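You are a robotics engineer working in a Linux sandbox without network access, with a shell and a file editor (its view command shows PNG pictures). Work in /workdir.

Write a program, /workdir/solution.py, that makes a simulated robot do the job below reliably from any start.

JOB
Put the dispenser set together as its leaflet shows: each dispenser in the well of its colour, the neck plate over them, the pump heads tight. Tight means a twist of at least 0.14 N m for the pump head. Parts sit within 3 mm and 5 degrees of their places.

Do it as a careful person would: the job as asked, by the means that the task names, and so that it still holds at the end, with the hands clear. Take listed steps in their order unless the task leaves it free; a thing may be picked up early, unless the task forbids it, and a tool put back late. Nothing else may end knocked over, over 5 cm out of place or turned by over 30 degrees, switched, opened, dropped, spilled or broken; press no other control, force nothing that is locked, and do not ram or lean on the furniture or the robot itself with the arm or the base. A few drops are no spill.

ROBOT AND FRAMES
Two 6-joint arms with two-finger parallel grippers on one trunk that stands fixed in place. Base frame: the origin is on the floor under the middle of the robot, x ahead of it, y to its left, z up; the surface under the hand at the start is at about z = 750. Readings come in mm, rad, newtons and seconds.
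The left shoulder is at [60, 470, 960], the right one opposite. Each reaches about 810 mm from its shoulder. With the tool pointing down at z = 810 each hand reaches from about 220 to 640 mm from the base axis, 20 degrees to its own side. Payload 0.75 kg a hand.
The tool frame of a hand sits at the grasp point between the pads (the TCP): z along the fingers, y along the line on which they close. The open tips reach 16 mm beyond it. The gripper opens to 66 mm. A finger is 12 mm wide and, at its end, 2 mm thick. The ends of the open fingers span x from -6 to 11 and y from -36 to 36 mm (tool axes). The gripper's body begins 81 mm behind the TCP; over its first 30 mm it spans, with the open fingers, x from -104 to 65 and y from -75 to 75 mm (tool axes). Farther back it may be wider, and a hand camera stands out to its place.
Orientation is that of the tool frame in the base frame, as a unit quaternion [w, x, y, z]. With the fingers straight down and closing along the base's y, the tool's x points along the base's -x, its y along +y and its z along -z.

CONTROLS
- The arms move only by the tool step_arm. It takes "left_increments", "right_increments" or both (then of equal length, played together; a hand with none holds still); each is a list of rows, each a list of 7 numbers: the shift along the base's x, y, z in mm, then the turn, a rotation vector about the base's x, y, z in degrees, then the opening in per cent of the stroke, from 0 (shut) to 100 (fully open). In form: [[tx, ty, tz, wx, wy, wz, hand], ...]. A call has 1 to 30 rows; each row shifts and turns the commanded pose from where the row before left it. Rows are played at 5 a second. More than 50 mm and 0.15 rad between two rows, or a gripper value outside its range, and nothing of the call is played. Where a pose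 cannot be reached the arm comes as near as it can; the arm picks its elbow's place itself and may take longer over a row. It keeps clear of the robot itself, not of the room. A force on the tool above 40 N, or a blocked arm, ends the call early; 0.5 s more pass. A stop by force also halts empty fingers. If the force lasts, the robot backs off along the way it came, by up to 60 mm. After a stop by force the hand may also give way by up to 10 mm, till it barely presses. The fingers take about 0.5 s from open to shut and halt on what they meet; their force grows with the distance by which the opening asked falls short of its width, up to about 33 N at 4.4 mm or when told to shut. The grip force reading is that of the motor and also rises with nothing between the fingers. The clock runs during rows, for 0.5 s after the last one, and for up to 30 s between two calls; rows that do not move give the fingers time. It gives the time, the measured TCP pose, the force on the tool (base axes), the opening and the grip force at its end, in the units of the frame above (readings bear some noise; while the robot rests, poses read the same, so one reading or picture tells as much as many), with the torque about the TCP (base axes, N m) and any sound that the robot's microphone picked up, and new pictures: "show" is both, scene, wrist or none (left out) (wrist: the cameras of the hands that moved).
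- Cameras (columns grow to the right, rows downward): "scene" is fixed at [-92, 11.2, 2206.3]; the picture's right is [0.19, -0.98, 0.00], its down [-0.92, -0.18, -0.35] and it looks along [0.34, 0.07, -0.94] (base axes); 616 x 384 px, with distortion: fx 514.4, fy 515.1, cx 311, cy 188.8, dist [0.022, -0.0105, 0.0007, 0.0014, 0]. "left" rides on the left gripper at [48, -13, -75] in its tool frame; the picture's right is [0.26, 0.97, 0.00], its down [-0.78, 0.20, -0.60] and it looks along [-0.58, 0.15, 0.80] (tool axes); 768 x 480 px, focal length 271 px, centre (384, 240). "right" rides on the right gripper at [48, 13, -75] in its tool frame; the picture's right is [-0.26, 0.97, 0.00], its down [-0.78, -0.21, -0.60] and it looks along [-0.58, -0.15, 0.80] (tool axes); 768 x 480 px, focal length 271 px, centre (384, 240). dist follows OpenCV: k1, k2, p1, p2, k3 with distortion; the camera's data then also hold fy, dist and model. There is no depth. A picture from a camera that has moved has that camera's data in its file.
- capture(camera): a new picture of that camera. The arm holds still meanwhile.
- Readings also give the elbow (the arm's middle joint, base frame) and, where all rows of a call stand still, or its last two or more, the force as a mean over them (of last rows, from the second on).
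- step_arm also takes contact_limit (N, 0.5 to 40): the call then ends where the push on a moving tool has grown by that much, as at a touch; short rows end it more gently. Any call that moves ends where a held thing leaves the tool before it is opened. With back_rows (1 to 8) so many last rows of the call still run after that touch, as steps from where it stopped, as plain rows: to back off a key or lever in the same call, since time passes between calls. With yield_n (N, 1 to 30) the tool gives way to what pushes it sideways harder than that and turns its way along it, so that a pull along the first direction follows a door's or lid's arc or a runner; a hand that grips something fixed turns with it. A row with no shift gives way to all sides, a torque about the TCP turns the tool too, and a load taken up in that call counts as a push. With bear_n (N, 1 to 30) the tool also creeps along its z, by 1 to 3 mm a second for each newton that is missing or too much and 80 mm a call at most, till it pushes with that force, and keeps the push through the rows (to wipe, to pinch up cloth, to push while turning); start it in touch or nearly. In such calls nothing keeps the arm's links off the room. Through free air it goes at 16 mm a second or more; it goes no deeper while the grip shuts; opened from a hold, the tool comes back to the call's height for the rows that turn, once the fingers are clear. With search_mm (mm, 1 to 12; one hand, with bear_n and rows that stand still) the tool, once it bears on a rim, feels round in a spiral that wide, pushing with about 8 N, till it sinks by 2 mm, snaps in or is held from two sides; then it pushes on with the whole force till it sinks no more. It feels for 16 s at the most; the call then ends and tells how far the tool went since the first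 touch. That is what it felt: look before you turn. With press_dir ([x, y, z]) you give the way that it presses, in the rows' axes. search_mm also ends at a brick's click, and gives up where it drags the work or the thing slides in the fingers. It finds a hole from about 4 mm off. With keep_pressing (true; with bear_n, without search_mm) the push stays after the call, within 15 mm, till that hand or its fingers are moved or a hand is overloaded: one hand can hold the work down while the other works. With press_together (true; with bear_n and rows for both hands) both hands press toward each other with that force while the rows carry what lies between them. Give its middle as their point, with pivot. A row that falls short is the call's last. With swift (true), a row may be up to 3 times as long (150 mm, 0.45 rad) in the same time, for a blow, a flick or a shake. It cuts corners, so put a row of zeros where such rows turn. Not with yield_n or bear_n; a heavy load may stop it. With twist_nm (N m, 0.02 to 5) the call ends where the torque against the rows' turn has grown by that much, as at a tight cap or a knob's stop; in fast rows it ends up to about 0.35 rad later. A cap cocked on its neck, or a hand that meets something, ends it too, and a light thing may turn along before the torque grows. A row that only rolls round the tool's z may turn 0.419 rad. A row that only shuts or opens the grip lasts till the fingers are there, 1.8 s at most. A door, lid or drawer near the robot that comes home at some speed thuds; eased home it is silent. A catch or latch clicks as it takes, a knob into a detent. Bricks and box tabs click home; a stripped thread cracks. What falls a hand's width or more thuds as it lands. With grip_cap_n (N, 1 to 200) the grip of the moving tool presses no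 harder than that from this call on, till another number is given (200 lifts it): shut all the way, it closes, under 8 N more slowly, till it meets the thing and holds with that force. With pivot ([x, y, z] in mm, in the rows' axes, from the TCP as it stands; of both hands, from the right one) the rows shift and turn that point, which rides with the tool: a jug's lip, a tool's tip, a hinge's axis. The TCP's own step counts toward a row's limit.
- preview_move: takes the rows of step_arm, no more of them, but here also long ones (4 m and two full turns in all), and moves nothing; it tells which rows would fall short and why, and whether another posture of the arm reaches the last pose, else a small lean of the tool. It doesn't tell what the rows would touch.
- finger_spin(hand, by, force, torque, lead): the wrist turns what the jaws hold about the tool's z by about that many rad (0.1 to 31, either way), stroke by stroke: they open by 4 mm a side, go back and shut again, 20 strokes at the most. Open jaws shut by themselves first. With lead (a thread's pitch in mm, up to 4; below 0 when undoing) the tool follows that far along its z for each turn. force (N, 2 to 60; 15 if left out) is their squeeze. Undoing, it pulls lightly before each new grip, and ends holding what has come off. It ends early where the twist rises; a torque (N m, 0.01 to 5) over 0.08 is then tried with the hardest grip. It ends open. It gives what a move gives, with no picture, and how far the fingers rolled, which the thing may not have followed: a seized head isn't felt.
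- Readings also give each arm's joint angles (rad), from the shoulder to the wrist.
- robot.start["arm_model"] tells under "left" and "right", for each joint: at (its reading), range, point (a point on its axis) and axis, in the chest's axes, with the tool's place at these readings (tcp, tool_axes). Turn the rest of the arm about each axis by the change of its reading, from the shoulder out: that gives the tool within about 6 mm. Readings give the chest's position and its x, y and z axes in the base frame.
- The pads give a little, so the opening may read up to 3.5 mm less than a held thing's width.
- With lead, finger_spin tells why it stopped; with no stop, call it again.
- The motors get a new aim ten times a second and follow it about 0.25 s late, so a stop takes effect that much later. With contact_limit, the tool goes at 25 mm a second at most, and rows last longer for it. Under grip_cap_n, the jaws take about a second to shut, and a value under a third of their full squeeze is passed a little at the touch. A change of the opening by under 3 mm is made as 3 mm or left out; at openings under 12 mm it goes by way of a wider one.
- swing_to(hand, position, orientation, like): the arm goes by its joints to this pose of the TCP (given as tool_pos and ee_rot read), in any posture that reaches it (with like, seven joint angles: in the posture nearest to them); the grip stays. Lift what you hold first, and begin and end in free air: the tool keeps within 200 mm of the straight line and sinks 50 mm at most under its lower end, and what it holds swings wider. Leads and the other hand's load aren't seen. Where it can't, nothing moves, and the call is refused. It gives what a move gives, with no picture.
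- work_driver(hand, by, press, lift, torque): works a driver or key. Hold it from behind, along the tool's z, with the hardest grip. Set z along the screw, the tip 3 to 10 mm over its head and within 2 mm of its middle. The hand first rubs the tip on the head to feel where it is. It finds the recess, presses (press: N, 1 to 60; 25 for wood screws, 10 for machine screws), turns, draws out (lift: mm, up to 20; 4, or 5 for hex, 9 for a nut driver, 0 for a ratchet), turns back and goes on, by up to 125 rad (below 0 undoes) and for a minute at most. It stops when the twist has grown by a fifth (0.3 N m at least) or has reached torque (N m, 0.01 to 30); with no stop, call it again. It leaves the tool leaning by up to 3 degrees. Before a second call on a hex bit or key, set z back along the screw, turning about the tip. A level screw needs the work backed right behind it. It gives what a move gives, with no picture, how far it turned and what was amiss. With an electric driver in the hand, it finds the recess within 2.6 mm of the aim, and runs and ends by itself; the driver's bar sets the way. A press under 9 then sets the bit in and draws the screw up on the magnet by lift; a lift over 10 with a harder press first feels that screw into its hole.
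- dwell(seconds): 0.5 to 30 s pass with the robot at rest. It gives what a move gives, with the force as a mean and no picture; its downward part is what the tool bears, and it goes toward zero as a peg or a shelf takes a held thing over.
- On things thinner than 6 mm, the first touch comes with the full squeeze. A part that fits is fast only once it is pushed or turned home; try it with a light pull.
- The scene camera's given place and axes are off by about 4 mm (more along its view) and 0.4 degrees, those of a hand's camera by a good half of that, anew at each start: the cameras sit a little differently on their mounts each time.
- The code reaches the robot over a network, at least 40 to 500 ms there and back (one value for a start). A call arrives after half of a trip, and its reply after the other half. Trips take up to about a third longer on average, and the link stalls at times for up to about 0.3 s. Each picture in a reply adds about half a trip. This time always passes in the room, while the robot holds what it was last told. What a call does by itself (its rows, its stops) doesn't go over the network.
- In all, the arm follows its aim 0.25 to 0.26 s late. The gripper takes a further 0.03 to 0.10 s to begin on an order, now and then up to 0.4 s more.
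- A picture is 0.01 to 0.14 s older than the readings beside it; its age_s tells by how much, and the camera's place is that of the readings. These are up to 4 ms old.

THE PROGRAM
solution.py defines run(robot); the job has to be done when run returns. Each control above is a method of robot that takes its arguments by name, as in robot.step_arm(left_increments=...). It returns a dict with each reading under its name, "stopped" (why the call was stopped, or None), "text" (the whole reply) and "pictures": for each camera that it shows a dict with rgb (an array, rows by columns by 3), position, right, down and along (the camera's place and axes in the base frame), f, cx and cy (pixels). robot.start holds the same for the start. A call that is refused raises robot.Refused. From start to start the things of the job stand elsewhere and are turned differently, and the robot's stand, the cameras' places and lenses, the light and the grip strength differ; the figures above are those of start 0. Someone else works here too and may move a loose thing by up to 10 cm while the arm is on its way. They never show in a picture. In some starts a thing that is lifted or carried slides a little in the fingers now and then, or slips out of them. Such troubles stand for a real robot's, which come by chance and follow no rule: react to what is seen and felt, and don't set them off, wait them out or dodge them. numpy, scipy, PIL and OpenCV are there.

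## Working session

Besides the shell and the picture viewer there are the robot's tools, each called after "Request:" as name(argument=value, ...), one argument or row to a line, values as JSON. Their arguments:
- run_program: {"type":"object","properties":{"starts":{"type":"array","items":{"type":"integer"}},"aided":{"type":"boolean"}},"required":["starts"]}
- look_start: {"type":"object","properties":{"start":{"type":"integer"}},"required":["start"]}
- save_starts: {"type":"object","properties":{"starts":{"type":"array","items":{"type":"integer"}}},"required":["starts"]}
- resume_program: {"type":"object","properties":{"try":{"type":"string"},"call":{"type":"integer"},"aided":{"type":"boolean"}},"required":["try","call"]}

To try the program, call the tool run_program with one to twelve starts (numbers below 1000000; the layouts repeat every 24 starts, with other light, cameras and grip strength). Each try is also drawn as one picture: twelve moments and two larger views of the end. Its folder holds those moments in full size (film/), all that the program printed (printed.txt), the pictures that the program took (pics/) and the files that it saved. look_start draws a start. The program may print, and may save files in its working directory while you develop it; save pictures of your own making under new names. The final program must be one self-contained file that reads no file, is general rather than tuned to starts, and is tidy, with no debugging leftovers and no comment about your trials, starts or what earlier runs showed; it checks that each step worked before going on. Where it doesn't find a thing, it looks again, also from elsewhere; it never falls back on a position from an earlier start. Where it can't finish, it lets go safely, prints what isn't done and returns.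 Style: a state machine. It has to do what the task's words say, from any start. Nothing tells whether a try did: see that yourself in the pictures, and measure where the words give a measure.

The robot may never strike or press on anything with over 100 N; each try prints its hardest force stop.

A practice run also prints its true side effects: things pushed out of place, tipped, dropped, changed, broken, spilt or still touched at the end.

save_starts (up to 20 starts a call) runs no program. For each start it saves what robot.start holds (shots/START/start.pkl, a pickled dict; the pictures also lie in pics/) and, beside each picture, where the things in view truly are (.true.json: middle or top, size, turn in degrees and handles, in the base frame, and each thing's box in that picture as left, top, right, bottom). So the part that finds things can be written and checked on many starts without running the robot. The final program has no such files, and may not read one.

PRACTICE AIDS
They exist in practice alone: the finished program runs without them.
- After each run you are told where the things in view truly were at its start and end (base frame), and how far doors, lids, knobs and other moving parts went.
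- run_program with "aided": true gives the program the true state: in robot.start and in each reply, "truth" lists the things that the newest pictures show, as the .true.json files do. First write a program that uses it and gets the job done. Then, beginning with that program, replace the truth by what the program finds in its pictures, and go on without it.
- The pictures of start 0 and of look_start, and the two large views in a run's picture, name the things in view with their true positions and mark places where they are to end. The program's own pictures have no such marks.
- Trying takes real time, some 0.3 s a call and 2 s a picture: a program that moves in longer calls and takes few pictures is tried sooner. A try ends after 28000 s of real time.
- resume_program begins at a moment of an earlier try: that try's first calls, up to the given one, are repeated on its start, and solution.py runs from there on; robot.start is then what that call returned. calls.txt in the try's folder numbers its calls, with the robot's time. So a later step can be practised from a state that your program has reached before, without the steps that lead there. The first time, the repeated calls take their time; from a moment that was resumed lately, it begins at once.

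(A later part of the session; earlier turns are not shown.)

```bash
cd /workdir && cat src/a_geom.py src/b_kin.py src/c_shapes.py
```

```text
import collections
import copy
import enum
import itertools

import cv2
import numpy as np
from scipy import ndimage, sparse
from scipy.sparse.csgraph import connected_components
from scipy.spatial.distance import cdist
from scipy.spatial.transform import Rotation

# ---------------------------------------------------------------- geometry
# Lengths are in mm, angles in rad, and a pose is a 4 x 4 matrix.

X, Y, Z = np.eye(3)
DEG = np.pi / 180
norm = np.linalg.norm


def unit(v):
    return v / np.maximum(norm(v, axis=-1, keepdims=True), 1e-9)


def rot(vector):
    return Rotation.from_rotvec(vector).as_matrix()


def rotvec(matrix):
    return Rotation.from_matrix(matrix).as_rotvec()


def spin(axis, angle):
    """Rotation matrices about coordinate axis 0, 1 or 2."""
    angle = np.asarray(angle, float)
    i, j = (axis + 1) % 3, (axis + 2) % 3
    m = np.zeros(angle.shape + (3, 3))
    m[..., axis, axis] = 1
    m[..., i, i] = m[..., j, j] = np.cos(angle)
    m[..., j, i] = np.sin(angle)
    m[..., i, j] = -m[..., j, i]
    return m


def pose(place=(0, 0, 0), axes=np.eye(3)):
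    place = np.asarray(place, float)
    t = np.zeros(np.broadcast_shapes(place.shape[:-1], axes.shape[:-2]) + (4, 4))
    t[..., :3, :3], t[..., :3, 3], t[..., 3, 3] = axes, place, 1
    return t


def inv(t):
    axes = np.swapaxes(t[..., :3, :3], -1, -2)
    return pose(-(axes @ t[..., :3, 3:])[..., 0], axes)


def apply(t, points):
    points = np.asarray(points, float)
    if points.ndim == 1:
        return t[..., :3, :3] @ points + t[..., :3, 3]
    return points @ np.swapaxes(t[..., :3, :3], -1, -2) + t[..., None, :3, 3]


def shifted(t, shift):
    return pose(t[..., :3, 3] + shift, t[..., :3, :3])


def backed(t, distance):
    return t @ pose(-distance * Z)


def nudged(t, step):
    """The pose after a shift and a turn about its own origin, in base axes."""
    return pose(t[:3, 3] + step[:3], rot(step[3:]) @ t[:3, :3])


def gap(a, b):
    """The step that nudges pose a to pose b."""
    return np.r_[b[:3, 3] - a[:3, 3], rotvec(b[:3, :3] @ a[:3, :3].T)]


def size(step):
    """A step's length, with a degree counting as much as 1.2 mm."""
    return max(norm(step[:3]), 70 * norm(step[3:]))


def frame(z, y):
    """Axes with the given z, and y as near to the given one as can be."""
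    z = unit(np.asarray(z, float))
    x = unit(np.cross(y, z))
    return np.stack(np.broadcast_arrays(x, np.cross(z, x), z), -1)


def angle(a, b):
    return np.arccos(np.clip(np.sum(unit(a) * unit(b), -1), -1, 1))


def wrap(a, period=2 * np.pi):
    return (a + period / 2) % period - period / 2


def heading(v):
    return np.arctan2(v[..., 1], v[..., 0])


# -------------------------------------------------------------- kinematics
# Joints: base turn, shoulder, elbow, forearm roll, wrist bend, tool roll.

SIDES = ("left", "right")
SIGN = {"left": 1, "right": -1}
SHOULDER = {side: np.array([60.0, 470.0 * SIGN[side], 960.0]) for side in SIDES}
UPPER_ARM, FOREARM, HAND = np.array([59.55, 0.0, 300.0]), 300.0, 199.7
LOWEST = np.array([-3.05, -1.81, 0.42, -3.05, 0.25, -3.05])
HIGHEST = np.array([3.05, 1.22, 3.10, 3.05, 2.19, 3.05])
FULL_OPENING = 66.0
DOWN = np.diag([-1.0, 1.0, -1.0])


def chain(side, q):
    """The tool's pose, and a point on each joint's axis and its direction."""
    q = np.moveaxis(np.asarray(q, float), -1, 0)
    base = spin(2, q[0])
    upper = base @ spin(1, q[1])
    fore = upper @ spin(1, q[2])
    rolled = fore @ spin(2, q[3])
    tool = rolled @ spin(1, q[4]) @ spin(2, q[5])
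    elbow = SHOULDER[side] + upper @ UPPER_ARM
    wrist = elbow + FOREARM * fore[..., 2]
    shoulder = np.broadcast_to(SHOULDER[side], elbow.shape)
    points = np.stack([shoulder, shoulder, elbow, wrist, wrist, wrist], -2)
    axes = np.stack([base[..., 2], base[..., 1], base[..., 1],
                     fore[..., 2], rolled[..., 1], tool[..., 2]], -2)
    return pose(wrist + HAND * tool[..., 2], tool), points, axes


def forward(side, q):
    return chain(side, q)[0]


def inverse(side, t):
    """Joint angles for tool poses, with the elbow up and the wrist bent down."""
    wrist = t[..., :3, 3] - HAND * t[..., :3, 2] - SHOULDER[side]
    upper, offset = norm(UPPER_ARM), np.arctan2(UPPER_ARM[0], UPPER_ARM[2])
    cosine = (np.sum(wrist ** 2, -1) - upper ** 2 - FOREARM ** 2) / (2 * upper * FOREARM)
    bend = np.arccos(np.clip(cosine, -1, 1))
    q1 = heading(wrist)
    q2 = (np.arctan2(norm(wrist[..., :2], axis=-1), wrist[..., 2]) - offset
          - np.arctan2(FOREARM * np.sin(bend), upper + FOREARM * np.cos(bend)))
    q3 = bend + offset
    m = np.swapaxes(spin(2, q1) @ spin(1, q2 + q3), -1, -2) @ t[..., :3, :3]
    return np.stack([q1, q2, q3, np.arctan2(m[..., 1, 2], m[..., 0, 2]),
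                     np.arccos(np.clip(m[..., 2, 2], -1, 1)),
                     np.arctan2(m[..., 2, 1], -m[..., 2, 0])], -1)


def leeway(q):
    """How far joints stay from their limits, the wrist from the base, and the hand from the forearm."""
    lean = q[..., 1]
    radius = UPPER_ARM[0] * np.cos(lean) + UPPER_ARM[2] * np.sin(lean) + FOREARM * np.sin(lean + q[..., 2])
    return np.min([np.minimum(q - LOWEST, HIGHEST - q).min(-1), (radius - 70) / FOREARM,
                   np.maximum(1.8 - q[..., 4], 2.3 - abs(q[..., 5]))], 0)


def stretch(side, points):
    """The level distance of points from a shoulder."""
    return norm((points - SHOULDER[side])[..., :2], axis=-1)


def slack(side, t):
    """The leeway of tool poses; it is negative out of reach."""
    return leeway(inverse(side, t))


# ------------------------------------------------------------------ shapes
# A solid is a row: centre, half sizes, and 1 if it is a rod along z, 0 if a box.
# An edge sample is a row: point and direction. A ball is a row: centre and radius.

TABLE_Z = 750.0


def box(x0, x1, y0, y1, z0, z1):
    return [(x0 + x1) / 2, (y0 + y1) / 2, (z0 + z1) / 2,
            abs(x1 - x0) / 2, abs(y1 - y0) / 2, abs(z1 - z0) / 2, 0]


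def rod(radius, z0, z1):
    return [0, 0, (z0 + z1) / 2, radius, radius, (z1 - z0) / 2, 1]


def line(a, b, step=4.0):
    a, b = np.array(a, float), np.array(b, float)
    count = max(int(norm(b - a) / step), 1)
    return np.c_[a + np.outer((np.arange(count) + 0.5) / count, b - a), [unit(b - a)] * count]


def loop(corners, step=4.0):
    return np.vstack([line(a, b, step) for a, b in zip(corners, [*corners[1:], corners[0]])])


def ring(radius, z, x=0.0, y=0.0, count=16):
    turn = spin(2, np.linspace(0, 2 * np.pi, count, endpoint=False))
    return np.c_[radius * turn[:, :, 0] + [x, y, z], turn[:, :, 1]]


def level_frame(x0, x1, y0, y1, z, step=4.0):
    return loop([(x0, y0, z), (x1, y0, z), (x1, y1, z), (x0, y1, z)], step)


def box_edges(x0, x1, y0, y1, z0, z1, step=4.0):
    return np.vstack([level_frame(x0, x1, y0, y1, z, step) for z in (z0, z1)]
                     + [line((x, y, z0), (x, y, z1), step) for x in (x0, x1) for y in (y0, y1)])


def skin(solid, step, radius=0.0):
    """Balls spread over a solid's surface."""
    centre, half = np.array(solid[:3]), np.array(solid[3:6])
    ticks = [np.linspace(-1, 1, int(np.ceil(2 * h / step)) + 1) for h in half]
    grid = np.array(list(itertools.product(*ticks)))
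    grid = grid[abs(grid).max(1) == 1]
    if solid[6]:
        grid[:, :2] = unit(grid[:, :2]) * abs(grid[:, :2]).max(1, keepdims=True)
    return np.c_[centre + grid * half, np.full(len(grid), radius)]


def carried(t, balls):
    return np.c_[apply(t, balls[:, :3]), balls[:, 3]]


class Body:
    """Solids at a pose, which block both motion and sight."""

    def __init__(self, solids, at):
        self.solids, self.pose = np.array(solids, float), at
        self.extent = (abs(self.solids[:, :3]) + self.solids[:, 3:6]).max(0)

    @property
    def place(self):
        return self.pose[:3, 3]

    def at(self, where):
        twin = copy.copy(self)
        twin.pose = where
        return twin

    def distance(self, points, far=110.0):
        """Signed distances of points from the body, up to far."""
        local = apply(inv(self.pose), points.reshape(-1, 3))
        result = np.full(len(local), far)
        near = np.flatnonzero((abs(local) < self.extent + far).all(1))
        local = local[near]
        for solid in self.solids:
            out = abs(local - solid[:3]) - solid[3:6]
            if solid[6]:
                out = np.c_[np.hypot(local[:, 0], local[:, 1]) - solid[3], out[:, 2]]
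            length = norm(np.maximum(out, 0), axis=1) + np.minimum(out.max(1), 0)
            result[near] = np.minimum(result[near], length)
        return result.reshape(points.shape[:-1])

    def hides(self, points, eye, grow=0.0):
        """Which points the body hides from the eye."""
        back = inv(self.pose)
        start = apply(back, points)
        way = apply(back, eye) - start + 1e-7
        hidden = np.zeros(way.shape[:-1], bool)
        for solid in self.solids:
            p, half = start - solid[:3], solid[3:6] + grow
            a, b = (-half - p) / way, (half - p) / way
            enter, leave = np.minimum(a, b).max(-1), np.maximum(a, b).min(-1)
            if solid[6]:
                speed = np.sum(way[..., :2] ** 2, -1)
                middle = -np.sum(p[..., :2] * way[..., :2], -1) / speed
                chord = middle ** 2 - (np.sum(p[..., :2] ** 2, -1) - half[0] ** 2) / speed
                chord = np.sqrt(np.maximum(chord, 0))
                enter, leave = np.maximum(enter, middle - chord), np.minimum(leave, middle + chord)
            hidden |= np.maximum(enter, 0) < np.minimum(leave, 1)
        return hidden


# Slices through a finger, in tool axes: z, least x, greatest x, thickness.
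FINGER = np.array([(-75, -33, 30, 28), (-42, -26, 25, 26), (-30, -21, 21, 23),
                   (-22, -17, 18, 18), (0, -7, 12, 10), (16, -1, 9, 2)], float)
PALM = [box(-35, 25, -75, 75, -100, -76), box(-104, -35, -28, 30, -135, -90),
        box(25, 66, -26, 26, -105, -70)]
WRIST = rod(45, -HAND - 30, -100)
PALM_BALLS = np.vstack([skin(solid, 16, 3) for solid in PALM]
                       + [[(0, 0, z, 50) for z in (-130, -165, -200)]])
PLATFORM = Body([box(-400, 180, -800, 800, 780, 835), box(-70, 165, 360, 580, 835, 1010),
                 box(-70, 165, -580, -360, 835, 1010)], pose())


def finger_slice(z):
    return [np.interp(z, FINGER[:, 0], column) for column in FINGER.T[1:]]


def finger_points(sign, opening, levels, shares=(0, 1)):
    points = []
    for z in levels:
        x0, x1, thickness = finger_slice(z)
        points += [(x0 + share * (x1 - x0), sign * (opening / 2 + y), z)
                   for share in shares for y in (0, thickness)]
    return np.array(points)


def hand_balls(opening):
    levels = [16, 12, 8, 4, 0, -5, -10, -16, -22, -30, -38, -48, -60]
    fingers = np.vstack([finger_points(s, opening, levels, (0, 0.33, 0.67, 1)) for s in (1, -1)])
    return np.vstack([np.c_[fingers, np.zeros(len(fingers))], PALM_BALLS])


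def arm_bodies(side, tool, opening):
    """The hand, forearm and upper arm as bodies."""
    solids = PALM + [WRIST]
    for sign, (z0, z1) in itertools.product((1, -1), itertools.pairwise([-76, -35, -18, -6, 6, 16])):
        x0, x1, thickness = finger_slice(z0)
        solids.append(box(x0, x1, sign * opening / 2, sign * (opening / 2 + thickness), z0, z1))
    joints = chain(side, inverse(side, tool))[1][1:4]
    return [Body(solids, tool)] + [Body([rod(45, -40, norm(b - a) + 40)], pose(a, frame(b - a, Z + 0.01)))
                                   for a, b in itertools.pairwise(joints)]


# ------------------------------------------------------------------- parts

WELLS = (-58.0, 0.0, 58.0)
COLOURS = ("teal", "orange", "purple")


def lattice(xs, ys, zs):
    return np.array(list(itertools.product(xs, ys, zs)), float)


def holds(spots, turns, pitches, depths):
    """Poses of a part in the tool frame that have its spots between the pads."""
    pads = np.array([3.5, 0, 0]) + np.multiply.outer(depths, Z)
    return pose(pads) @ inv(pose(spots, spin(2, turns * DEG) @ spin(1, pitches * DEG) @ DOWN))


class Part(Body):
    """A thing of known shape; its pose is None while it has not been found.

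    Its marks tell which tint to expect where: tint, weight, points. A weight
    below zero is for points that should not show the tint. ALIKE lists the
    turns that the marks can hardly tell apart, and STOPS the heights over
    its seat at which it is lined up. Its grips are random holds with their widths and costs.
    """

    SOLIDS = EDGES = marks = None
    ALIKE = [pose()]
    name, well = "", 0.0

    def __init__(self):
        super().__init__(self.SOLIDS, None)
        self.balls = np.vstack([skin(solid, max(self.extent) / 5) for solid in self.SOLIDS])
        self.corners = np.vstack([skin(solid, max(solid[3:6]) * (2 - 1.5 * solid[6]))[:, :3] for solid in self.SOLIDS])

    def outline(self, eye):
        """Edge samples in the room, with the rods' flanks as seen from the eye."""
        edges, local = [self.EDGES], apply(inv(self.pose), eye)
        for _, _, z, radius, _, half, _ in self.solids[self.solids[:, 6] == 1]:
            spread = np.arccos(min(radius / max(norm(local[:2]), 1e-6), 1))
            for sign in (1, -1):
                flank = radius * spin(2, heading(local) + sign * spread)[:, 0]
                edges.append(line(flank + (z - half) * Z, flank + (z + half) * Z, 3.0))
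        edges = np.vstack(edges)
        return apply(self.pose, edges[:, :3]), edges[:, 3:] @ self.pose[:3, :3].T


class Board(Part):
    """The work board with its block; the origin lies on its top."""

    name = "work board"
    SOLIDS = [box(-250, 250, -120, 120, -8, 0), box(185, 225, -90, 90, 0, 62)]
    EDGES = np.vstack([box_edges(-250, 250, -120, 120, -8, 0, 12), box_edges(185, 225, -90, 90, 0, 62, 8),
                       *[ring(4, 62, 205, y, 8) for y in (-60, 0, 60)]])
    ALIKE = [pose(), pose(axes=spin(2, np.pi))]
    marks = [("brown", 1, level_frame(-240, 240, -110, 110, 0, 50)),
             ("brown", 0.5, lattice((-150, 0, 150), (-60, 60), [0])),
             ("brown", -1, level_frame(-260, 260, -130, 130, 0, 50))]

    @property
    def block(self):
        return Body(self.solids[1:], self.pose)


class Caddy(Part):
    """Its wells lie along x, and their coloured labels face -y."""

    name = "caddy"
    SOLIDS = [box(-87, 87, -29, 29, -21, 18.6), box(-87, 87, -29, -25, 18, 21), box(-87, 87, 25, 29, 18, 21)]
    EDGES = np.vstack([box_edges(-87, 87, -29, 29, -21, 21, 6),
                       *[level_frame(x - 22.5, x + 22.5, -22.5, 22.5, 18.6, 6) for x in WELLS]])
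    marks = [("grey", 1, level_frame(-84, 84, -26, 26, 20, 20)),
             ("grey", -0.6, level_frame(-94, 94, -36, 36, 20, 24))]

    def grips(self, random, count, exact):
        x, z, pitch = random.uniform((-80, 0, -65), (80, 12, 65), (count, 3)).T
        return (holds(np.c_[x, 0 * x, z], random.choice((0, 180), count), pitch, 9),
                np.full(count, 58.0), 0.2 * z + 0.03 * abs(pitch))


class Bottle(Part):
    SOLIDS = [box(-21.4, 21.4, -21.4, 21.4, -55.5, 30.7), rod(10.5, 31, 56)]
    STOPS = (44.0,)
    LABEL = np.array([(22, -17.4, -14), (22, 17.4, -14), (22, 17.4, 23), (22, -17.4, 23)])
    EDGES = np.vstack([box_edges(-21.4, 21.4, -21.4, 21.4, -55.5, 30.7, 5), ring(10.5, 56), ring(7.8, 56),
                       *map(loop, LABEL @ spin(2, np.arange(4) * np.pi / 2))])
    ALIKE = [pose(axes=spin(2, a * DEG)) for a in (0, 30, 60)] + [pose(-z * Z, spin(0, np.pi)) for z in (10, 25)]

    def __init__(self, colour):
        super().__init__()
        self.name = colour + " dispenser"
        self.marks = [(colour, 0.8, lattice((-18, 18), (-18, 18), (-50, -25, 0, 27))),
                      (colour, 0.2, lattice([0], [0], (42, 52))),
                      (colour, -0.3, np.vstack([ring(29, z, count=4) for z in (-40, 20)])),
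                      (colour, -0.3, lattice((-17, 17), (-17, 17), (-65, 44)))]

    def grips(self, random, count, exact):
        z, pitch = random.uniform((-4, -80), (22, 80), (count, 2)).T
        best = 12 * self.pose[2, 2]
        return (holds(np.outer(z, Z), random.choice((0, 90, 180, 270), count), pitch, 3),
                np.full(count, 44.0), 0.2 * abs(z - best) + 0.05 * abs(pitch))


class Plate(Part):
    name = "neck plate"
    SOLIDS = [box(-87, 87, -21, 21, -4, 4)]
    EDGES = np.vstack([box_edges(-87, 87, -21, 21, -4, 4, 5), *[ring(12.5, 4, x) for x in WELLS]])
    marks = [("grey", 1, lattice((-82, -38, -20, 20, 38, 82), (-16, 16), [3])),
             ("grey", -0.4, level_frame(-94, 94, -28, 28, 3, 28)),
             ("grey", -0.2, lattice(WELLS, [0], [3]))]
    STOPS = (34.0,)

    def grips(self, random, count, exact):
        x, pitch = random.uniform((-78, -50), (78, 50), (count, 2)).T
        z = 5 * abs(np.sin(pitch * DEG)) - 2.6
        return (holds(np.c_[x, 0 * x, z], random.choice((0, 180), count), pitch, 16),
                np.full(count, 42.0), 0.1 * abs(x) + 0.06 * abs(pitch))


class Pump(Part):
    """Along its z: tube, collar, stem and head; the nozzle points along x."""

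    name = "pump head"
    SOLIDS = [rod(2.6, -46, 5.5), rod(14.4, 5.5, 25.2), rod(3.3, 25.2, 36.2), rod(8.8, 36.2, 46),
              box(0, 24, -2.4, 2.4, 40.4, 45.4)]
    EDGES = np.vstack([ring(14.4, 5.5), ring(14.4, 25.2), ring(8.8, 36.2, count=10), ring(8.8, 46, count=10),
                       ring(1.3, -46, count=6), box_edges(9, 24, -2.4, 2.4, 40.4, 45.4)])
    marks = [("black", 0.3, lattice((-7, 7), (-7, 7), (8, 22))),
             ("black", 0.15, lattice((0, 12, 20), [0], [42])),
             ("white", 0.35, lattice([0], [0], np.arange(-42, 0, 7))),
             ("grey", 0.2, lattice([0], [0], np.arange(-40, 45, 12))),
             ("black", -0.3, np.vstack([ring(23, 15, count=6), ring(12, -8, count=4)])),
             ("white", -0.3, np.vstack([ring(11, z, count=4) for z in (-36, -16)] + [ring(2, -56, count=2)]))]
    STOPS = (70.0, 17.0)

    def grips(self, random, count, exact):
        """By the collar; by the tube too if it need not be held exactly."""
        z, turn, pitch, depth = random.uniform((-28, 0, -80, 2), (-5, 360, 80, 11), (count, 4)).T
        tube = (random.random(count) < 0.4) & (not exact)
        pitch, depth = np.where(tube, [np.sign(pitch) * 55 + pitch * 0.9, 9 + depth * 0.4], [pitch, depth])
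        return (holds(np.outer(np.where(tube, z, 15.5), Z), turn, pitch, depth), np.where(tube, 5.2, 28.8),
                np.where(tube, 6 - 0.1 * z, 0.3 * depth + 0.04 * abs(pitch)))
```

```bash
cd /workdir && cat src/h_room.py src/i_arm.py
```

```text
# -------------------------------------------------------------- the room

# Heights of the parts' origins over the caddy's when they sit; a pump head before it is screwed down.
SEAT_HEIGHT = {Bottle: 43.0, Plate: 79.0, Pump: 84.0}
THREAD_PITCH, THREAD_TURNS = 3.0, 2


class Room:
    """What is known of the things on the table, and how much space they leave."""

    def __init__(self):
        self.board, self.caddy, self.plate = Board(), Caddy(), Plate()
        self.bottles = [Bottle(colour) for colour in COLOURS]
        self.pumps = [Pump() for _ in WELLS]
        self.pieces = [*self.bottles, self.plate, *self.pumps]
        self.parts = [self.board, self.caddy, *self.pieces]
        self.terrain = Terrain()
        self.unsure = True

    def known(self, *but):
        return [part for part in self.parts if part.pose is not None and part not in but]

    def seats(self, part):
        """The poses at which a piece sits in the set, whether they are free or not."""
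        wells, count = {Bottle: ([part.well], 4), Plate: ([0], 2), Pump: (WELLS, 24)}[type(part)]
        return self.caddy.pose @ np.array([pose([x, 0, SEAT_HEIGHT[type(part)]], spin(2, 2 * np.pi * k / count))
                                           for x in wells for k in range(count)])

    def seat(self, part):
        """The seat nearest to the piece."""
        return min(self.seats(part), key=lambda seat: norm(gap(part.pose, seat) * [1, 1, 1, 10, 10, 10]))

    def sits(self, part):
        """Whether a piece is in its seat; for a pump head, whether it is straight on a thread."""
        if part.pose is None or self.caddy.pose is None:
            return False
        off = gap(self.seat(part), part.pose)
        if isinstance(part, Pump):
            return norm(off[:2]) < 3.5 and -9 < off[2] < 3.5 and norm(off[3:5]) < 6 * DEG
        return norm(off[:2]) < 3.5 and abs(off[2]) < 3 and norm(off[3:]) < 4.5 * DEG

    def assembly(self):
        return [self.caddy, *filter(self.sits, self.pieces)]

    def loose(self):
        return [part for part in self.pieces if part.pose is not None and not self.sits(part)]

    def move_assembly(self, where):
        motion = where @ inv(self.caddy.pose)
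        for part in self.assembly():
            part.pose = motion @ part.pose

    def height(self, points):
        """How far points are over the board or table, or, while unsure, over what may stand there."""
        if self.unsure:
            return points[..., 2] - (TABLE_Z + 135)
        local = apply(inv(self.board.pose), points)
        return local[..., 2] + np.clip((abs(local[..., :2]) - self.board.extent[:2]).max(-1) - 3, 0, 8)

    def space(self, tools, balls, bodies, grazing=False):
        """The least distance from everything of balls that ride on each tool pose.

        When grazing, mere points may come close to the board and table.
        """
        points = apply(tools, balls[:, :3])
        height = self.height(points) * np.where(grazing & (balls[:, 3] == 0), 60, 1)
        distance = np.minimum(height, self.terrain.distance(points))
        for body in [PLATFORM, *bodies]:
            distance = np.minimum(distance, (body.block if body is self.board else body).distance(points))
        return (distance - balls[:, 3]).min(-1)

    def arm_space(self, side, joints, balls, bodies, grazing=False):
        """The same for arm postures, with the forearm."""
        tools, points, axes = chain(side, joints)
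        forearms = pose(points[..., 2, :], frame(axes[..., 3, :], axes[..., 2, :]))
        sleeve = np.array([(0, 0, z, 45) for z in np.linspace(0, FOREARM, 7)])
        return np.minimum(self.space(tools, balls, bodies, grazing), self.space(forearms, sleeve, bodies))


# ---------------------------------------------------------------- the arms

BLOCKING_FORCE = 18.0
APPROACH = 50.0  # how far behind a grasp the straight approach begins
RELEASE = 12.0  # how much wider the fingers open to let go


class Setback(Exception):
    """A step did not work out, so that the robot has to look and think again."""


class Arm:
    """Moves one arm in the room's true frame, and keeps its readings."""

    def __init__(self, robot, side, calibration, room):
        self.robot, self.side, self.calibration, self.room = robot, side, calibration, room
        self.note(robot.start)
        self.aim, self.asked_opening = self.read, FULL_OPENING
        self.other = self.load = self.hold = self.mount = None
        self.claims = []
        self.random = np.random.default_rng(SIDES.index(side))

    def note(self, reply):
        def get(key):
            return np.array(reply[f"{self.side}_{key}"], float)

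        self.read = pose(get("tool_pos"), Rotation.from_quat(np.roll(get("ee_rot"), -1)).as_matrix())
        self.force, self.torque, self.opening = get("contact_force"), get("ft_torque"), float(get("opening"))

    @property
    def tool(self):
        return self.calibration.true_tool(self.side, self.read)

    @property
    def joints(self):
        return inverse(self.side, self.tool)

    def bodies(self):
        return arm_bodies(self.side, self.tool, self.opening)

    def balls(self):
        load = [carried(self.hold, self.load.balls)] if self.load else []
        return np.vstack([hand_balls(self.opening), *load])

    def obstacles(self):
        """The parts, and the other arm both where it is and where it is about to go."""
        claimed = [body for tool in self.other.claims for body in arm_bodies(self.other.side, tool, FULL_OPENING)]
        return self.room.known(self.load) + self.other.bodies() + claimed

    def view(self, picture):
        view = View(self.side, picture, self.read, self.opening, self.other.bodies(), self.calibration)
        self.mount = view.mount
        return view

    def look(self):
        return self.view(self.robot.capture(camera=self.side)["pictures"][self.side])

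    def play(self, aims, **options):
        """Commands a row of poses; False if the arm was stopped on the way."""
        for start in range(0, len(aims), 30):
            path = [self.aim, *aims[start:start + 30]]
            rows = [[*step[:3], *step[3:] / DEG, 100 * self.asked_opening / FULL_OPENING]
                    for step in itertools.starmap(gap, itertools.pairwise(path))]
            reply = self.robot.step_arm(**{self.side + "_increments": np.array(rows).tolist()}, **options)
            self.note(reply)
            stopped = reply["stopped"] or "out of reach" in reply["text"]
            self.aim = self.read if stopped else path[-1]
            if self.load:
                self.load.pose = self.tool @ self.hold
            if stopped:
                return False
        return True

    def grip(self, opening):
        self.asked_opening = min(opening, FULL_OPENING)
        self.play([self.aim] * 3)

    def step(self, step):
        """Shifts and turns the commanded pose slowly."""
        count = int(max(norm(step[:3]) / 8, norm(step[3:]) / 0.12)) + 1
        return self.play([nudged(self.aim, step * (row + 1) / count) for row in range(count)])

    def glide(self, tool, stride=15.0, tolerance=1.2):
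        """Goes straight to a pose, making up for the soft joints; gives what is left to go.

        It ends early, and eases off, where something is in the way.
        """
        start, force = self.read, self.force
        goal = self.calibration.read_tool(self.side, tool)
        if slack(self.side, tool) < -0.03:
            raise Setback("a pose is out of reach")
        way = gap(start, goal)
        count = int(size(way) / stride) + 1
        for done in range(count + 8):
            behind = gap(self.read, nudged(start, way * min(done / count, 1)))
            if done >= count and size(behind) < tolerance:
                break
            step = way / count * (done < count) + 0.7 * behind
            if not self.step(step):
                break
            if (force - self.force) @ unit(step[:3]) > BLOCKING_FORCE:
                self.step(-step)
                break
        return size(gap(self.read, goal))

    def follow(self, postures):
        """Swings through free air, straight in the joints from each posture to the next."""
        pace = 0.6 if self.load else 1.0
        for posture in postures:
            start = inverse(self.side, self.aim)
            change = posture - self.calibration.of(self.side)[:6] - start
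            for count in itertools.count(2):
                shares = (1 - np.cos(np.linspace(0, np.pi, count + 1))) / 2
                path = forward(self.side, start + np.outer(shares, change))
                turns = rotvec(path[1:, :3, :3] @ path[:-1, :3, :3].transpose(0, 2, 1))
                if (norm(np.diff(path[:, :3, 3], axis=0), axis=1).max() < 45 * pace
                        and norm(turns, axis=1).max() < 0.14
                        and np.diff(shares).max() * abs(change).max() < 0.2):
                    break
            if not self.play([*path[1:], path[-1]]):
                raise Setback("the arm was stopped on its way")

    def route(self, goal, margin=25.0):
        """Postures that lead to the goal's through free air, or None."""
        start, balls, bodies = self.joints, self.balls(), self.obstacles()

        def free(a, b):
            count = int(np.sum(abs(b - a) * [600, 600, 450, 220, 220, 100]) / 25) + 2
            postures = a + np.outer(np.linspace(0, 1, count), b - a)
            if leeway(postures).min() < min(leeway(start), leeway(goal), 0.05):
                return False
            space = self.room.arm_space(self.side, postures, balls, bodies)
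            ramp = np.arange(count) * 2.0
            return np.all(space >= np.minimum(margin, np.minimum(space[0] + ramp, space[-1] + ramp[::-1]) - 3))

        def raised(posture):
            lift = self.random.normal(0, 0.12, 6) - self.random.uniform(0, 1) * np.array([0, 0.6, 0.2, 0, 0, 0])
            return np.clip(posture + lift, LOWEST + 0.08, HIGHEST - 0.08)

        for attempt in range(60):
            stops = [[], [raised((start + goal) / 2)], [raised(start), raised(goal)]][attempt and 1 + attempt // 4 % 2]
            if stops and self.room.arm_space(self.side, np.array(stops), balls, bodies).min() < margin:
                continue
            if all(itertools.starmap(free, itertools.pairwise([start, *stops, goal]))):
                return [*stops, goal]
        return None

    def roomy(self, tool):
        """The lowest pose over the given one from which the arm can swing freely."""
        inward = unit((SHOULDER[self.side] - tool[:3, 3]) * [1, 1, 0])
        tools = shifted(tool, np.array([rise * (Z + lean * inward) for rise in range(0, 140, 15) for lean in (0, 0.25)]))
        space = self.room.space(tools, self.balls(), self.obstacles())
        return tools[np.argmax(np.where(slack(self.side, tools) > 0.03, np.minimum(space, 25), -np.inf))]

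    def withdraw(self):
        above = self.roomy(self.tool)
        if size(gap(self.tool, above)) > 1:
            self.glide(above, stride=25, tolerance=6)

    def travel(self, tool):
        self.withdraw()
        above = self.roomy(tool)
        postures = slack(self.side, above) > 0 and self.route(inverse(self.side, above))
        if not postures:
            raise Setback("no free way for the arm")
        self.follow(postures)
        if size(gap(above, tool)) > 1:
            self.glide(above, tolerance=3)
            self.glide(tool, stride=20, tolerance=3)

    def park(self):
        rest = pose([270, 400 * SIGN[self.side], 1080], DOWN)
        if norm(gap(self.tool, rest)[:3]) > 60:
            self.travel(rest)

    def take(self, part, width):
        """Shuts the fingers on a part, which slides to the middle between them."""
        self.grip(0)
        if not width - 4.5 < self.opening < width + 3:
            raise Setback(f"the fingers did not close on the {part.name}")
        self.load, self.hold = part, inv(self.tool) @ part.pose
        self.hold[1, 3] = 0

    def let_go(self):
        """Opens the fingers a little, backs away along them and opens them wide."""
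        if self.asked_opening == 0:
            self.grip(self.opening + RELEASE)
        self.load = None
        ways = [backed(self.tool, APPROACH), shifted(self.tool, 30 * Z), self.tool]
        self.glide(max(ways, key=lambda tool: slack(self.side, tool) > 0), tolerance=6)
        self.withdraw()
        self.grip(FULL_OPENING)
        self.claims = []

    def roll(self, turn):
        """Turns clockwise about the tool's axis, sinking with the thread; gives the twist against it."""
        turns = np.linspace(0, turn, int(abs(turn) / 0.13) + 2)[1:]
        if not self.play(self.aim @ pose(np.outer(turns * THREAD_PITCH / (2 * np.pi), Z), spin(2, turns))):
            raise Setback("the hand was stopped while turning")
        return -self.torque @ self.read[:3, 2]

    def outlooks(self, target, near, far, lowest=45 * DEG, count=1200):
        """Reachable tool poses, with their eyes, that have the target above the fingers in the picture."""
        draw = self.random.uniform
        rise, turn = np.arcsin(draw(np.sin(lowest), 1, count)), draw(-np.pi, np.pi, count)
        back = (spin(2, turn) @ spin(1, -rise))[..., 0]
        eyes = target + back * draw(near, far, (count, 1))
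        ray = np.c_[draw(-0.25, 0.25, count), draw(-0.58, -0.48, count), np.ones(count)]
        axes = frame(-back, self.random.normal(size=(count, 3))) @ frame(ray, Y).transpose(0, 2, 1)
        tools = pose(eyes, axes) @ inv(self.calibration.true_mount(self.side, self.mount))
        keep = (slack(self.side, tools) > 0.1) & (abs(inverse(self.side, tools)[:, 3]) < 1.7)
        return tools[keep], eyes[keep]
```

```bash
cd /workdir && cat src/j_eyes.py src/k_plan.py
```

```text
# ------------------------------------------------------------ looking round


class Eyes:
    """Takes the hand cameras to where they see well, and keeps the room up to date."""

    def __init__(self, arms, room, calibration):
        self.arms, self.room, self.calibration = arms, room, calibration
        self.cloud = None

    def visit(self, arm, tools, merits, margin=30.0):
        """A view from the best of the tool poses that the arm gets to, as a list of one or none."""
        order = np.argsort(-merits)[:150]
        postures = inverse(arm.side, tools[order])
        free = self.room.arm_space(arm.side, postures, arm.balls(), arm.obstacles()) > margin
        for posture in postures[free][:4]:
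            route = arm.route(posture)
            if route:
                arm.follow(route)
                return [arm.look()]
        return []

    def tour(self, targets, origin, near, far):
        """Views of the table from unlike postures; the targets are mirrored for the right arm."""
        views, weights = [], np.array([2, 2, 2, 1, 1.5, 0.7])
        for arm in self.arms:
            arm.other.park()
            taken = [arm.joints * weights]
            for x, y in targets:
                tools = arm.outlooks(np.r_[origin[:2] + (x, y * SIGN[arm.side]), TABLE_Z + 10], near, far)[0][:150]
                distances = cdist(inverse(arm.side, tools) * weights, taken)
                views += self.visit(arm, tools, distances.min(1) - 0.25 * distances[:, -1])
                taken.append(arm.joints * weights)
        return views

    def examine(self, arm, points, bodies, eyes=(), count=1, margin=30.0):
        """Close views of the points, from directions unlike those of the given eyes and of each other."""
        target, eyes, views = points.mean(0), list(eyes), []
        for _ in range(count):
            tools, spots = arm.outlooks(target, 150, 380, lowest=20 * DEG, count=3000)
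            hidden = np.any([body.hides(points, spots[:, None], 1.0)
                             for body in [PLATFORM, *bodies, *arm.other.bodies()]], 0).mean(1)
            sight = target + np.multiply.outer(np.linspace(0.2, 1, 16), spots - target)
            merits = (-3 * hidden - 2 * (self.room.terrain.distance(sight).min(0) < 1)
                      - norm(spots - target, axis=1) / 200 - 0.1 * norm(inverse(arm.side, tools) - arm.joints, axis=1))
            if eyes:
                merits += 2 * np.min([np.sin(angle(spots - target, eye - target)) for eye in eyes], 0).clip(0, 0.8)
            views += self.visit(arm, tools, merits, margin)
            eyes += [view.eye for view in views]
        return views

    def calibrate(self, views):
        for view in views:
            self.calibration.add(view, TABLE_Z + 5)
        self.calibration.solve(TABLE_Z + 5)
        for view in views:
            view.locate(self.calibration)

    def survey(self, start):
        """Calibrates the arms from high up, finds the board and maps what stands round it."""
        room = self.room
        views = start + self.tour([(330, 230), (500, 230), (520, 60), (400, 0), (330, 60), (420, 150)],
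                                  40 * Y, 330, 450)
        self.calibrate(views)
        if self.calibration.doubt > 2 or not self.find([room.board], views):
            raise Setback("the work board was not found")
        triples = self.look_beyond_board()
        close = self.tour_board(mapped_from=triples)
        self.calibrate(close + [triple[1] for triple in triples])
        return views + close + [triple[1] for triple in triples]

    def look_beyond_board(self):
        """Triples of views, a short step apart, of the board's surroundings."""
        shots = {"right": [((0, -360, 20), -300, X), ((150, -150, 100), -190, Y)],
                 "left": [((150, 60, 100), 110, Y), ((170, 370, 140), 330, Y), ((-20, 440, 20), 380, -X)]}
        board, triples = self.room.board.place, []
        for arm in self.arms[::-1]:
            arm.other.park()
            for target, y, across in shots[arm.side]:
                eye = np.array([290, board[1] + y, TABLE_Z + 380])
                ray = board + target - eye
                tool = pose(eye, frame(ray, np.cross(ray, across)) @ frame([0, -0.55, 1], Y).T) @ inv(arm.mount)
                triples.append([view for x, y in ((-22, 28), (0, 0), (28, 22))
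                                for view in self.visit(arm, shifted(tool, [[x, y * SIGN[arm.side], 0]]), np.ones(1), 0)])
        return [triple for triple in triples if len(triple) == 3]

    def tour_board(self, mapped_from=()):
        if mapped_from:
            self.cloud = np.vstack([Terrain.stereo(middle, [a, b]) for a, middle, b in mapped_from])
            self.room.terrain.build(self.cloud, self.room.board, [])
        return self.tour([(-70, 40), (-70, 200), (-30, 290), (60, 270), (130, 150), (60, 30), (0, 160)],
                         self.room.board.place, 220, 340)

    def allowed(self, points):
        """Where a part may be: near the board, and inside nothing else."""
        room = self.room
        if room.board.pose is None:
            return np.ones(len(points), bool)
        free = [body.distance(points) > 2 for body in [PLATFORM, *room.known()] if not isinstance(body, Bottle)]
        return (np.all(free, 0) & (abs(apply(inv(room.board.pose), points))[:, :2] < (430, 280)).all(1)
                & (room.terrain.distance(points + 25 * Z) > 0) & (PLATFORM.distance(points + 50 * Z) > 15))

    def find(self, parts, views):
        """Searches the pictures for parts that look alike; True if all were found."""
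        missing = list(parts)
        while missing:
            placed = []
            for twin in search(missing[0], views, self.room.known(), self.allowed):
                if missing and all(norm(twin.place - other.place) > 24 for other in placed):
                    placed.append(missing.pop())
                    placed[-1].pose = twin.pose
            if not placed:
                return False
        return True

    def refit(self, part, views, play, at=None):
        """Fits a part near a pose, else near its own; it keeps its old pose if it is not there."""
        twin, others = part.at(part.pose if at is None else at), self.room.known(part)
        found = fit(twin, nearest(views, twin, others), others, play) > FAIR
        if found and part is self.room.caddy:
            self.room.move_assembly(twin.pose)
        elif found:
            part.pose = twin.pose
        return found

    def take_stock(self, views):
        """Finds every part that is in no hand: where it last was, else anywhere."""
        room = self.room
        held = [arm.load for arm in self.arms]
        self.refit(room.board, views, freedom(5, 1.5, 1, 0.2))
        for part in room.known(room.board, *held):
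            if not self.refit(part, views, freedom(4, 4)):
                part.pose = None
        for group in [*zip(room.bottles), [room.caddy], [room.plate], room.pumps]:
            missing = [part for part in group if part.pose is None]
            if not self.find(missing, views):
                raise Setback(f"a {group[0].name} was not found")
            if room.caddy in missing:
                self.read_labels(views)
        self.cloud = room.terrain.build(self.cloud, room.board, room.known())
        room.unsure = False

    def read_labels(self, views):
        """Tells each bottle its well, by the colours of the caddy's labels."""
        caddy, readings = self.room.caddy, []
        for where in (caddy.pose, caddy.pose @ pose(axes=spin(2, np.pi))):
            points = apply(where, np.vstack([lattice(x + np.arange(-18, 19, 6), [-30.5], (-2, 10)) for x in WELLS]))
            total, count = np.zeros((3, 3)), np.full((3, 1), 2.0)
            for view in nearest(views, caddy, [], 20):
                if unit(view.eye - caddy.place) @ where[:3, 1] < -0.3:
                    seen = view.sees(points, self.room.known(caddy)).reshape(3, -1, 1)
                    tints = view.pick(np.dstack([view.tint(colour) for colour in COLOURS]), view.project(points))
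                    total += (tints.reshape(3, -1, 3) * seen).sum(1)
                    count += seen.sum(1)
            readings += [(np.sort((total / count)[order, range(3)])[1:].prod(), order, where)
                         for order in itertools.permutations(range(3))]
        merit, order, caddy.pose = max(readings, key=lambda reading: reading[0])
        self.label_merit = merit, order  # DEV
        if merit < 0.05:
            caddy.pose = None
            raise Setback("the caddy's labels could not be read")
        for bottle, index in zip(self.room.bottles, order):
            bottle.well = WELLS[index]

    def keep_track(self, views, *needed):
        """Refits what the views show well; a part that has left its place is a setback."""
        room = self.room
        for part in room.known(room.board, *[arm.load for arm in self.arms]):
            points, others = apply(part.pose, part.balls[::5, :3]), room.known(part)
            good = [view for view in views
                    if view.sees(points, others).mean() > 0.5 and norm(view.eye - part.place) < 380]
            if (len(good) >= 2 or part in needed) and not self.refit(part, views, freedom(3, 3, 1.5, 1.5)):
                raise Setback(f"the {part.name} is not where it was")

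    def confirm(self, part, view):
        """A part that the view should show has to be there."""
        others = self.room.known(part)
        if view.sees(apply(part.pose, part.balls[::5, :3]), others).mean() > 0.4:
            if fit(part.at(part.pose), [view], others, freedom(2, 2, 1, 1)) < 0.8 * FAIR:
                raise Setback(f"the {part.name} has been moved")

    def measure_hold(self, arm, views):
        """Finds how the load lies in the fingers, between which it may have slid and swung."""
        part, tool = arm.load, arm.tool
        pad, (x, y, z) = apply(tool, [3.5, 0, 8]), tool[:3, :3].T
        others, fits = self.room.known(part), []
        for swing in (0, 12, -12, 25, -25, 40, -40) if arm.opening > 2 else ():
            twin = part.at(pose(pad, rot(swing * DEG * y)) @ pose(-pad) @ part.pose)
            play = np.vstack([np.c_[[3 * x, 3 * z], np.zeros((2, 3))], freedom(1, 1),
                              5 * DEG * np.r_[np.cross(y, twin.place - pad), y]])
            fits.append((fit(twin, views, others, play), twin))
            if fits[-1][0] > 0.65:
                break
        quality, twin = max(fits, key=lambda item: item[0], default=(0, None))
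        if quality < 0.8 * FAIR:
            raise Setback(f"the {part.name} is not in the fingers as it should be")
        part.pose, arm.hold = twin.pose, inv(tool) @ twin.pose

    def inspect(self, arm, part):
        arm.other.park()
        points = apply(part.pose, part.balls[::12, :3])
        views = self.examine(arm, points, self.room.known(part), count=2)
        self.keep_track(views, part)
        return views


# ---------------------------------------------------------------- planning

Move = collections.namedtuple("Move", "merit arm part hold width opening origin goal")

UPRIGHT_REACH = 568.0  # how far from its shoulder a hand works well pointing straight down


class Planner:
    """Chooses arms, holds and goals that are in reach and leave the most room."""

    def __init__(self, arms, room):
        self.arms, self.room = arms, room
        self.random = np.random.default_rng(0)
        self.margin = 3.0

    def clearance(self, side, stations, openings, bodies):
        """The room for the hand at all stations of each candidate, or less than none out of reach."""
        least = np.full(len(openings), 30.0)
        for tools, opening in itertools.product(stations, np.unique(openings)):
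            live = (least > 0) & (openings == opening)
            least[live] = np.minimum(least[live], self.room.arm_space(
                side, inverse(side, tools[live]), hand_balls(opening), bodies, grazing=True))
        return least

    def shortlist(self, side, stations, costs, count):
        """Indices of candidates in reach, the cheaper ones more likely, with their merits."""
        joints = inverse(side, np.array(stations))
        ease = leeway(joints).min(0)
        merits = 30 * np.minimum(ease, 0.25) - 3 * (abs(joints[0, :, 3]) - 1.3).clip(0) - costs
        order = np.argsort(-merits + self.random.normal(0, 4, len(ease)))
        order = order[ease[order] > 0.07][:count]
        return order, merits[order]

    def reward(self, space):
        return np.where(space > self.margin, np.interp(space, (0, 3, 7, 20), (-10, 0, 10, 15)), -np.inf)

    def grasps(self, arm, part, exact, bodies):
        """Holds by which the arm can take the part: merits, holds, widths and openings."""
        holds, widths, costs = part.grips(self.random, 6000, exact)
        tools = part.pose @ inv(holds)
        costs = costs + 1e3 * (tools[:, 2, 2] > -0.3)
        order, merits = self.shortlist(arm.side, [tools, backed(tools, APPROACH), shifted(tools, 45 * Z)], costs, 300)
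        holds, widths, tools = holds[order], widths[order], tools[order]
        spare = self.random.choice((9.0, 14.0, 20.0), len(order))
        openings = np.minimum(widths + spare, FULL_OPENING)
        stations = [backed(tools, distance) for distance in (0, 15, 32, APPROACH)]
        merits += self.reward(self.clearance(arm.side, stations, openings, bodies)) + 0.4 * (openings - widths)
        for width in np.unique(widths):
            balls = hand_balls(width)
            pinched = np.min([part.distance(apply(t, balls[:, :3])) - 2 * balls[:, 3].clip(0, 4)
                              for t in stations[:2]], (0, 2)) < -0.5
            merits[pinched & (widths == width)] = -np.inf
        good = merits > -100
        return merits[good], holds[good], widths[good], openings[good]

    def best_move(self, arm, part, grasps, goals, bonus, rise, bodies):
        """The best pairing of a grasp with a goal, or None."""
        merits, holds, widths, openings = grasps
        grasp, goal = np.indices((len(holds), len(goals))).reshape(2, -1)
        tools = goals[goal] @ inv(holds[grasp])
        stations = np.array([tools, backed(tools, 20), backed(tools, APPROACH),
                             shifted(tools, rise / 2 * Z), shifted(tools, rise * Z)])
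        order, merits = self.shortlist(arm.side, stations[::2], -merits[grasp] - bonus[goal], 200)
        merits += self.reward(np.minimum(
            self.clearance(arm.side, stations[:3, order], (widths[grasp[order]] + RELEASE).clip(0, FULL_OPENING), bodies),
            self.clearance(arm.side, stations[3:, order], widths[grasp[order]], bodies)))
        if not np.any(merits > -np.inf):
            return None
        i, j = grasp[order[merits.argmax()]], goal[order[merits.argmax()]]
        return Move(merits.max(), arm, part, holds[i], widths[i], openings[i], part.pose, goals[j])

    def carry(self, part, goals, bonus, rise, exact, start=None):
        """The best way for either arm to bring a part, from its pose or the one given, to a goal."""
        bodies, moves = self.room.known(part), []
        holders = [arm for arm in self.arms if arm.load is part and start is None]
        for arm in holders or self.arms:
            if holders:
                grasps = np.zeros(1), arm.hold[None], *np.full((2, 1), arm.opening)
            else:
                grasps = self.grasps(arm, part if start is None else part.at(start), exact, bodies)
            moves.append(self.best_move(arm, part, grasps, goals, bonus, rise, bodies))
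        return best_of(moves)

    def to_seat(self, part, start=None):
        seats = self.room.seats(part)
        for other in self.room.pumps if isinstance(part, Pump) else []:
            if other is not part:
                seats = seats[norm(seats[:, :3, 3] - other.place, axis=1) > 30]
        nearby = 10.0 * (norm(seats[:, :3, 3] - part.place, axis=1) < 30)
        return self.carry(part, seats, nearby, part.STOPS[0] + 6, True, start)

    def on_board(self, part, axes, rim, count):
        """Random poses of a part resting on the board with the given axes, turned any way."""
        board = self.room.board
        turned = pose(axes=spin(2, self.random.uniform(-np.pi, np.pi, count)) @ axes, place=np.zeros((count, 3)))
        points = apply(turned, part.corners)
        limit = board.extent[:2] - rim
        low, high = -limit - points[..., :2].min(1), limit - points[..., :2].max(1)
        places = np.c_[low + (high - low) * self.random.random((count, 2)), -points[..., 2].min(1)]
        return board.pose @ shifted(turned, places)

    def aside(self, part, onward):
        """A move to a free spot on the board; if onward, one from where the part can go to its seat."""
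        room, axes = self.room, np.eye(3)
        if isinstance(part, Pump):
            axes = spin(1, -np.pi / 2) @ spin(2, -heading(part.pose[2]))
        spots = self.on_board(part, axes, 25 if isinstance(part, Pump) else 10, 1500)
        space = room.space(shifted(spots, 3 * Z), part.balls[::3], room.known(part), grazing=True)
        far = np.min([stretch(side, spots[:, :3, 3]) for side in SIDES], 0)
        bonus = 0.5 * space.clip(0, 50) - 0.1 * (far - 520).clip(0) - 1e3 * (space < 12)
        order = np.argsort(-bonus)[:min(120, np.sum(bonus > -100))]
        spots, bonus = spots[order], bonus[order]
        for _ in range(4):
            move = self.carry(part, spots, bonus, 30, False)
            if not move or not onward or self.to_seat(part, move.goal):
                return move
            bonus -= 20 * (norm(spots[:, :3, 3] - move.goal[:3, 3], axis=1) < 30)
        return None

    def overreach(self, caddies):
        """By how much the farthest well lies beyond the reach of an upright hand."""
        wells = apply(caddies, lattice(WELLS, [0], [0]))
        return np.min([stretch(side, wells) for side in SIDES], 0).max(-1) - UPRIGHT_REACH

    def slides(self):
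        """Poses of the caddy with all wells in reach, the handiest first, and their merits."""
        room, caddy = self.room, self.room.caddy
        goals = self.on_board(caddy, np.eye(3), 6, 40000)
        goals = goals[self.overreach(goals) < -8]
        wells = apply(goals, lattice(WELLS, [0], [100]))
        bonus = (-0.08 * norm(wells - apply(caddy.pose, lattice(WELLS, [0], [100])), axis=2).max(1)
                 - 0.2 * self.overreach(goals).clip(-25) + 0.1 * room.terrain.distance(wells).min(1).clip(0, 130)
                 - 0.1 * np.max([stretch(side, wells) for side in SIDES], (0, 2)).clip(690))
        order = np.argsort(-bonus)[:150]
        return goals[order], bonus[order]

    def swept(self, goal):
        """The caddy's poses on its way to a goal."""
        start = self.room.caddy.pose
        return np.array([nudged(start, share * gap(start, goal)) for share in np.linspace(0.1, 1, 10)])

    def slide(self):
        """A move that draws the set over the board into reach."""
        room, (goals, bonus) = self.room, self.slides()
        others = room.known(*room.assembly())
        space = np.array([room.space(shifted(self.swept(goal), 5 * Z), room.caddy.balls, others, grazing=True)
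                          for goal in goals]).reshape(-1, 10)
        free = (space > np.linspace(-2, 12, 10)).all(1)
        return self.carry(room.caddy, goals[free], (bonus + 0.2 * space[:, -1].clip(0, 45))[free], 0, True)

    def with_load(self, move, seating):
        """The move again, or else another, for the part as it now lies in the fingers."""
        for self.margin in (3.0, 0.5):
            again = (self.to_seat(move.part) if seating
                     else self.carry(move.part, move.goal[None], np.zeros(1), 30, False))
            if again:
                return again
        return self.aside(move.part, False) or move._replace(goal=move.origin)

    @staticmethod
    def screwing_grasp(arm, pump):
        """The upright tool pose round a collar, clear of the nozzle, that leaves the longest stroke."""
        turns = heading(pump.pose[:3, 0]) + np.add.outer((0, 180), (-20, -10, 0, 10, 20)).ravel() * DEG
        tools = pose(apply(pump.pose, 16 * Z) + 9 * Z, spin(2, turns) @ DOWN)
        rolls = inverse(arm.side, tools)[:, 5]
        return tools[np.argmin(np.where(rolls > LOWEST[5] + 0.12, rolls, np.inf))]

    def burdens(self, part):
        """The loose pieces that lie on or over a part."""
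        def over(other):
            points = apply(other.pose, other.balls[:, :3])
            return any(part.distance(points - drop * Z).min() < min(part.distance(points).min() - 1, 1)
                       for drop in (3, 7, 12, 18, 24, 30))

        return [other for other in self.room.loose() if other.place[2] > part.place[2] and over(other)]

    def neighbours(self, part, poses):
        """The other loose pieces close to a part at any of the poses, the closest first."""
        points = apply(poses, part.balls[:, :3])
        near = {other: other.distance(points).min() for other in self.room.loose() if other is not part}
        return sorted((other for other in near if near[other] < 60), key=near.get)

    def options(self):
        """Moves that bring the job on, from the most direct to those that only make room."""
        room = self.room
        loose = room.loose()
        due = [part for part in loose if type(part) is type(loose[0])]
        if all(isinstance(part, Pump) for part in loose) and self.overreach(room.caddy.pose) > 0:
            yield self.slide()
            for goal in self.slides()[0][:1]:
                for other in self.neighbours(room.caddy, self.swept(goal)):
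                    yield self.aside(other, False)
            return
        if isinstance(due[0], Bottle):
            side = min(SIDES, key=lambda side: sum(stretch(side, part.place) for part in due))
            due.sort(key=lambda part: -stretch(side, room.seat(part)[:3, 3]))
        free = [part for part in due if not self.burdens(part)]
        if isinstance(due[0], Pump):
            yield best_of(map(self.to_seat, free))
        for part in free:
            yield self.to_seat(part) or self.aside(part, True)
        for part in due:
            for other in self.burdens(part) or self.neighbours(part, part.pose):
                yield self.aside(other, False)

    def next_move(self):
        for self.margin in (3.0, 3.0, 0.5):
            for move in filter(None, self.options()):
                return move
        raise Setback("no part can be moved safely")


def best_of(moves):
    return max(filter(None, moves), key=lambda move: move.merit, default=None)
```

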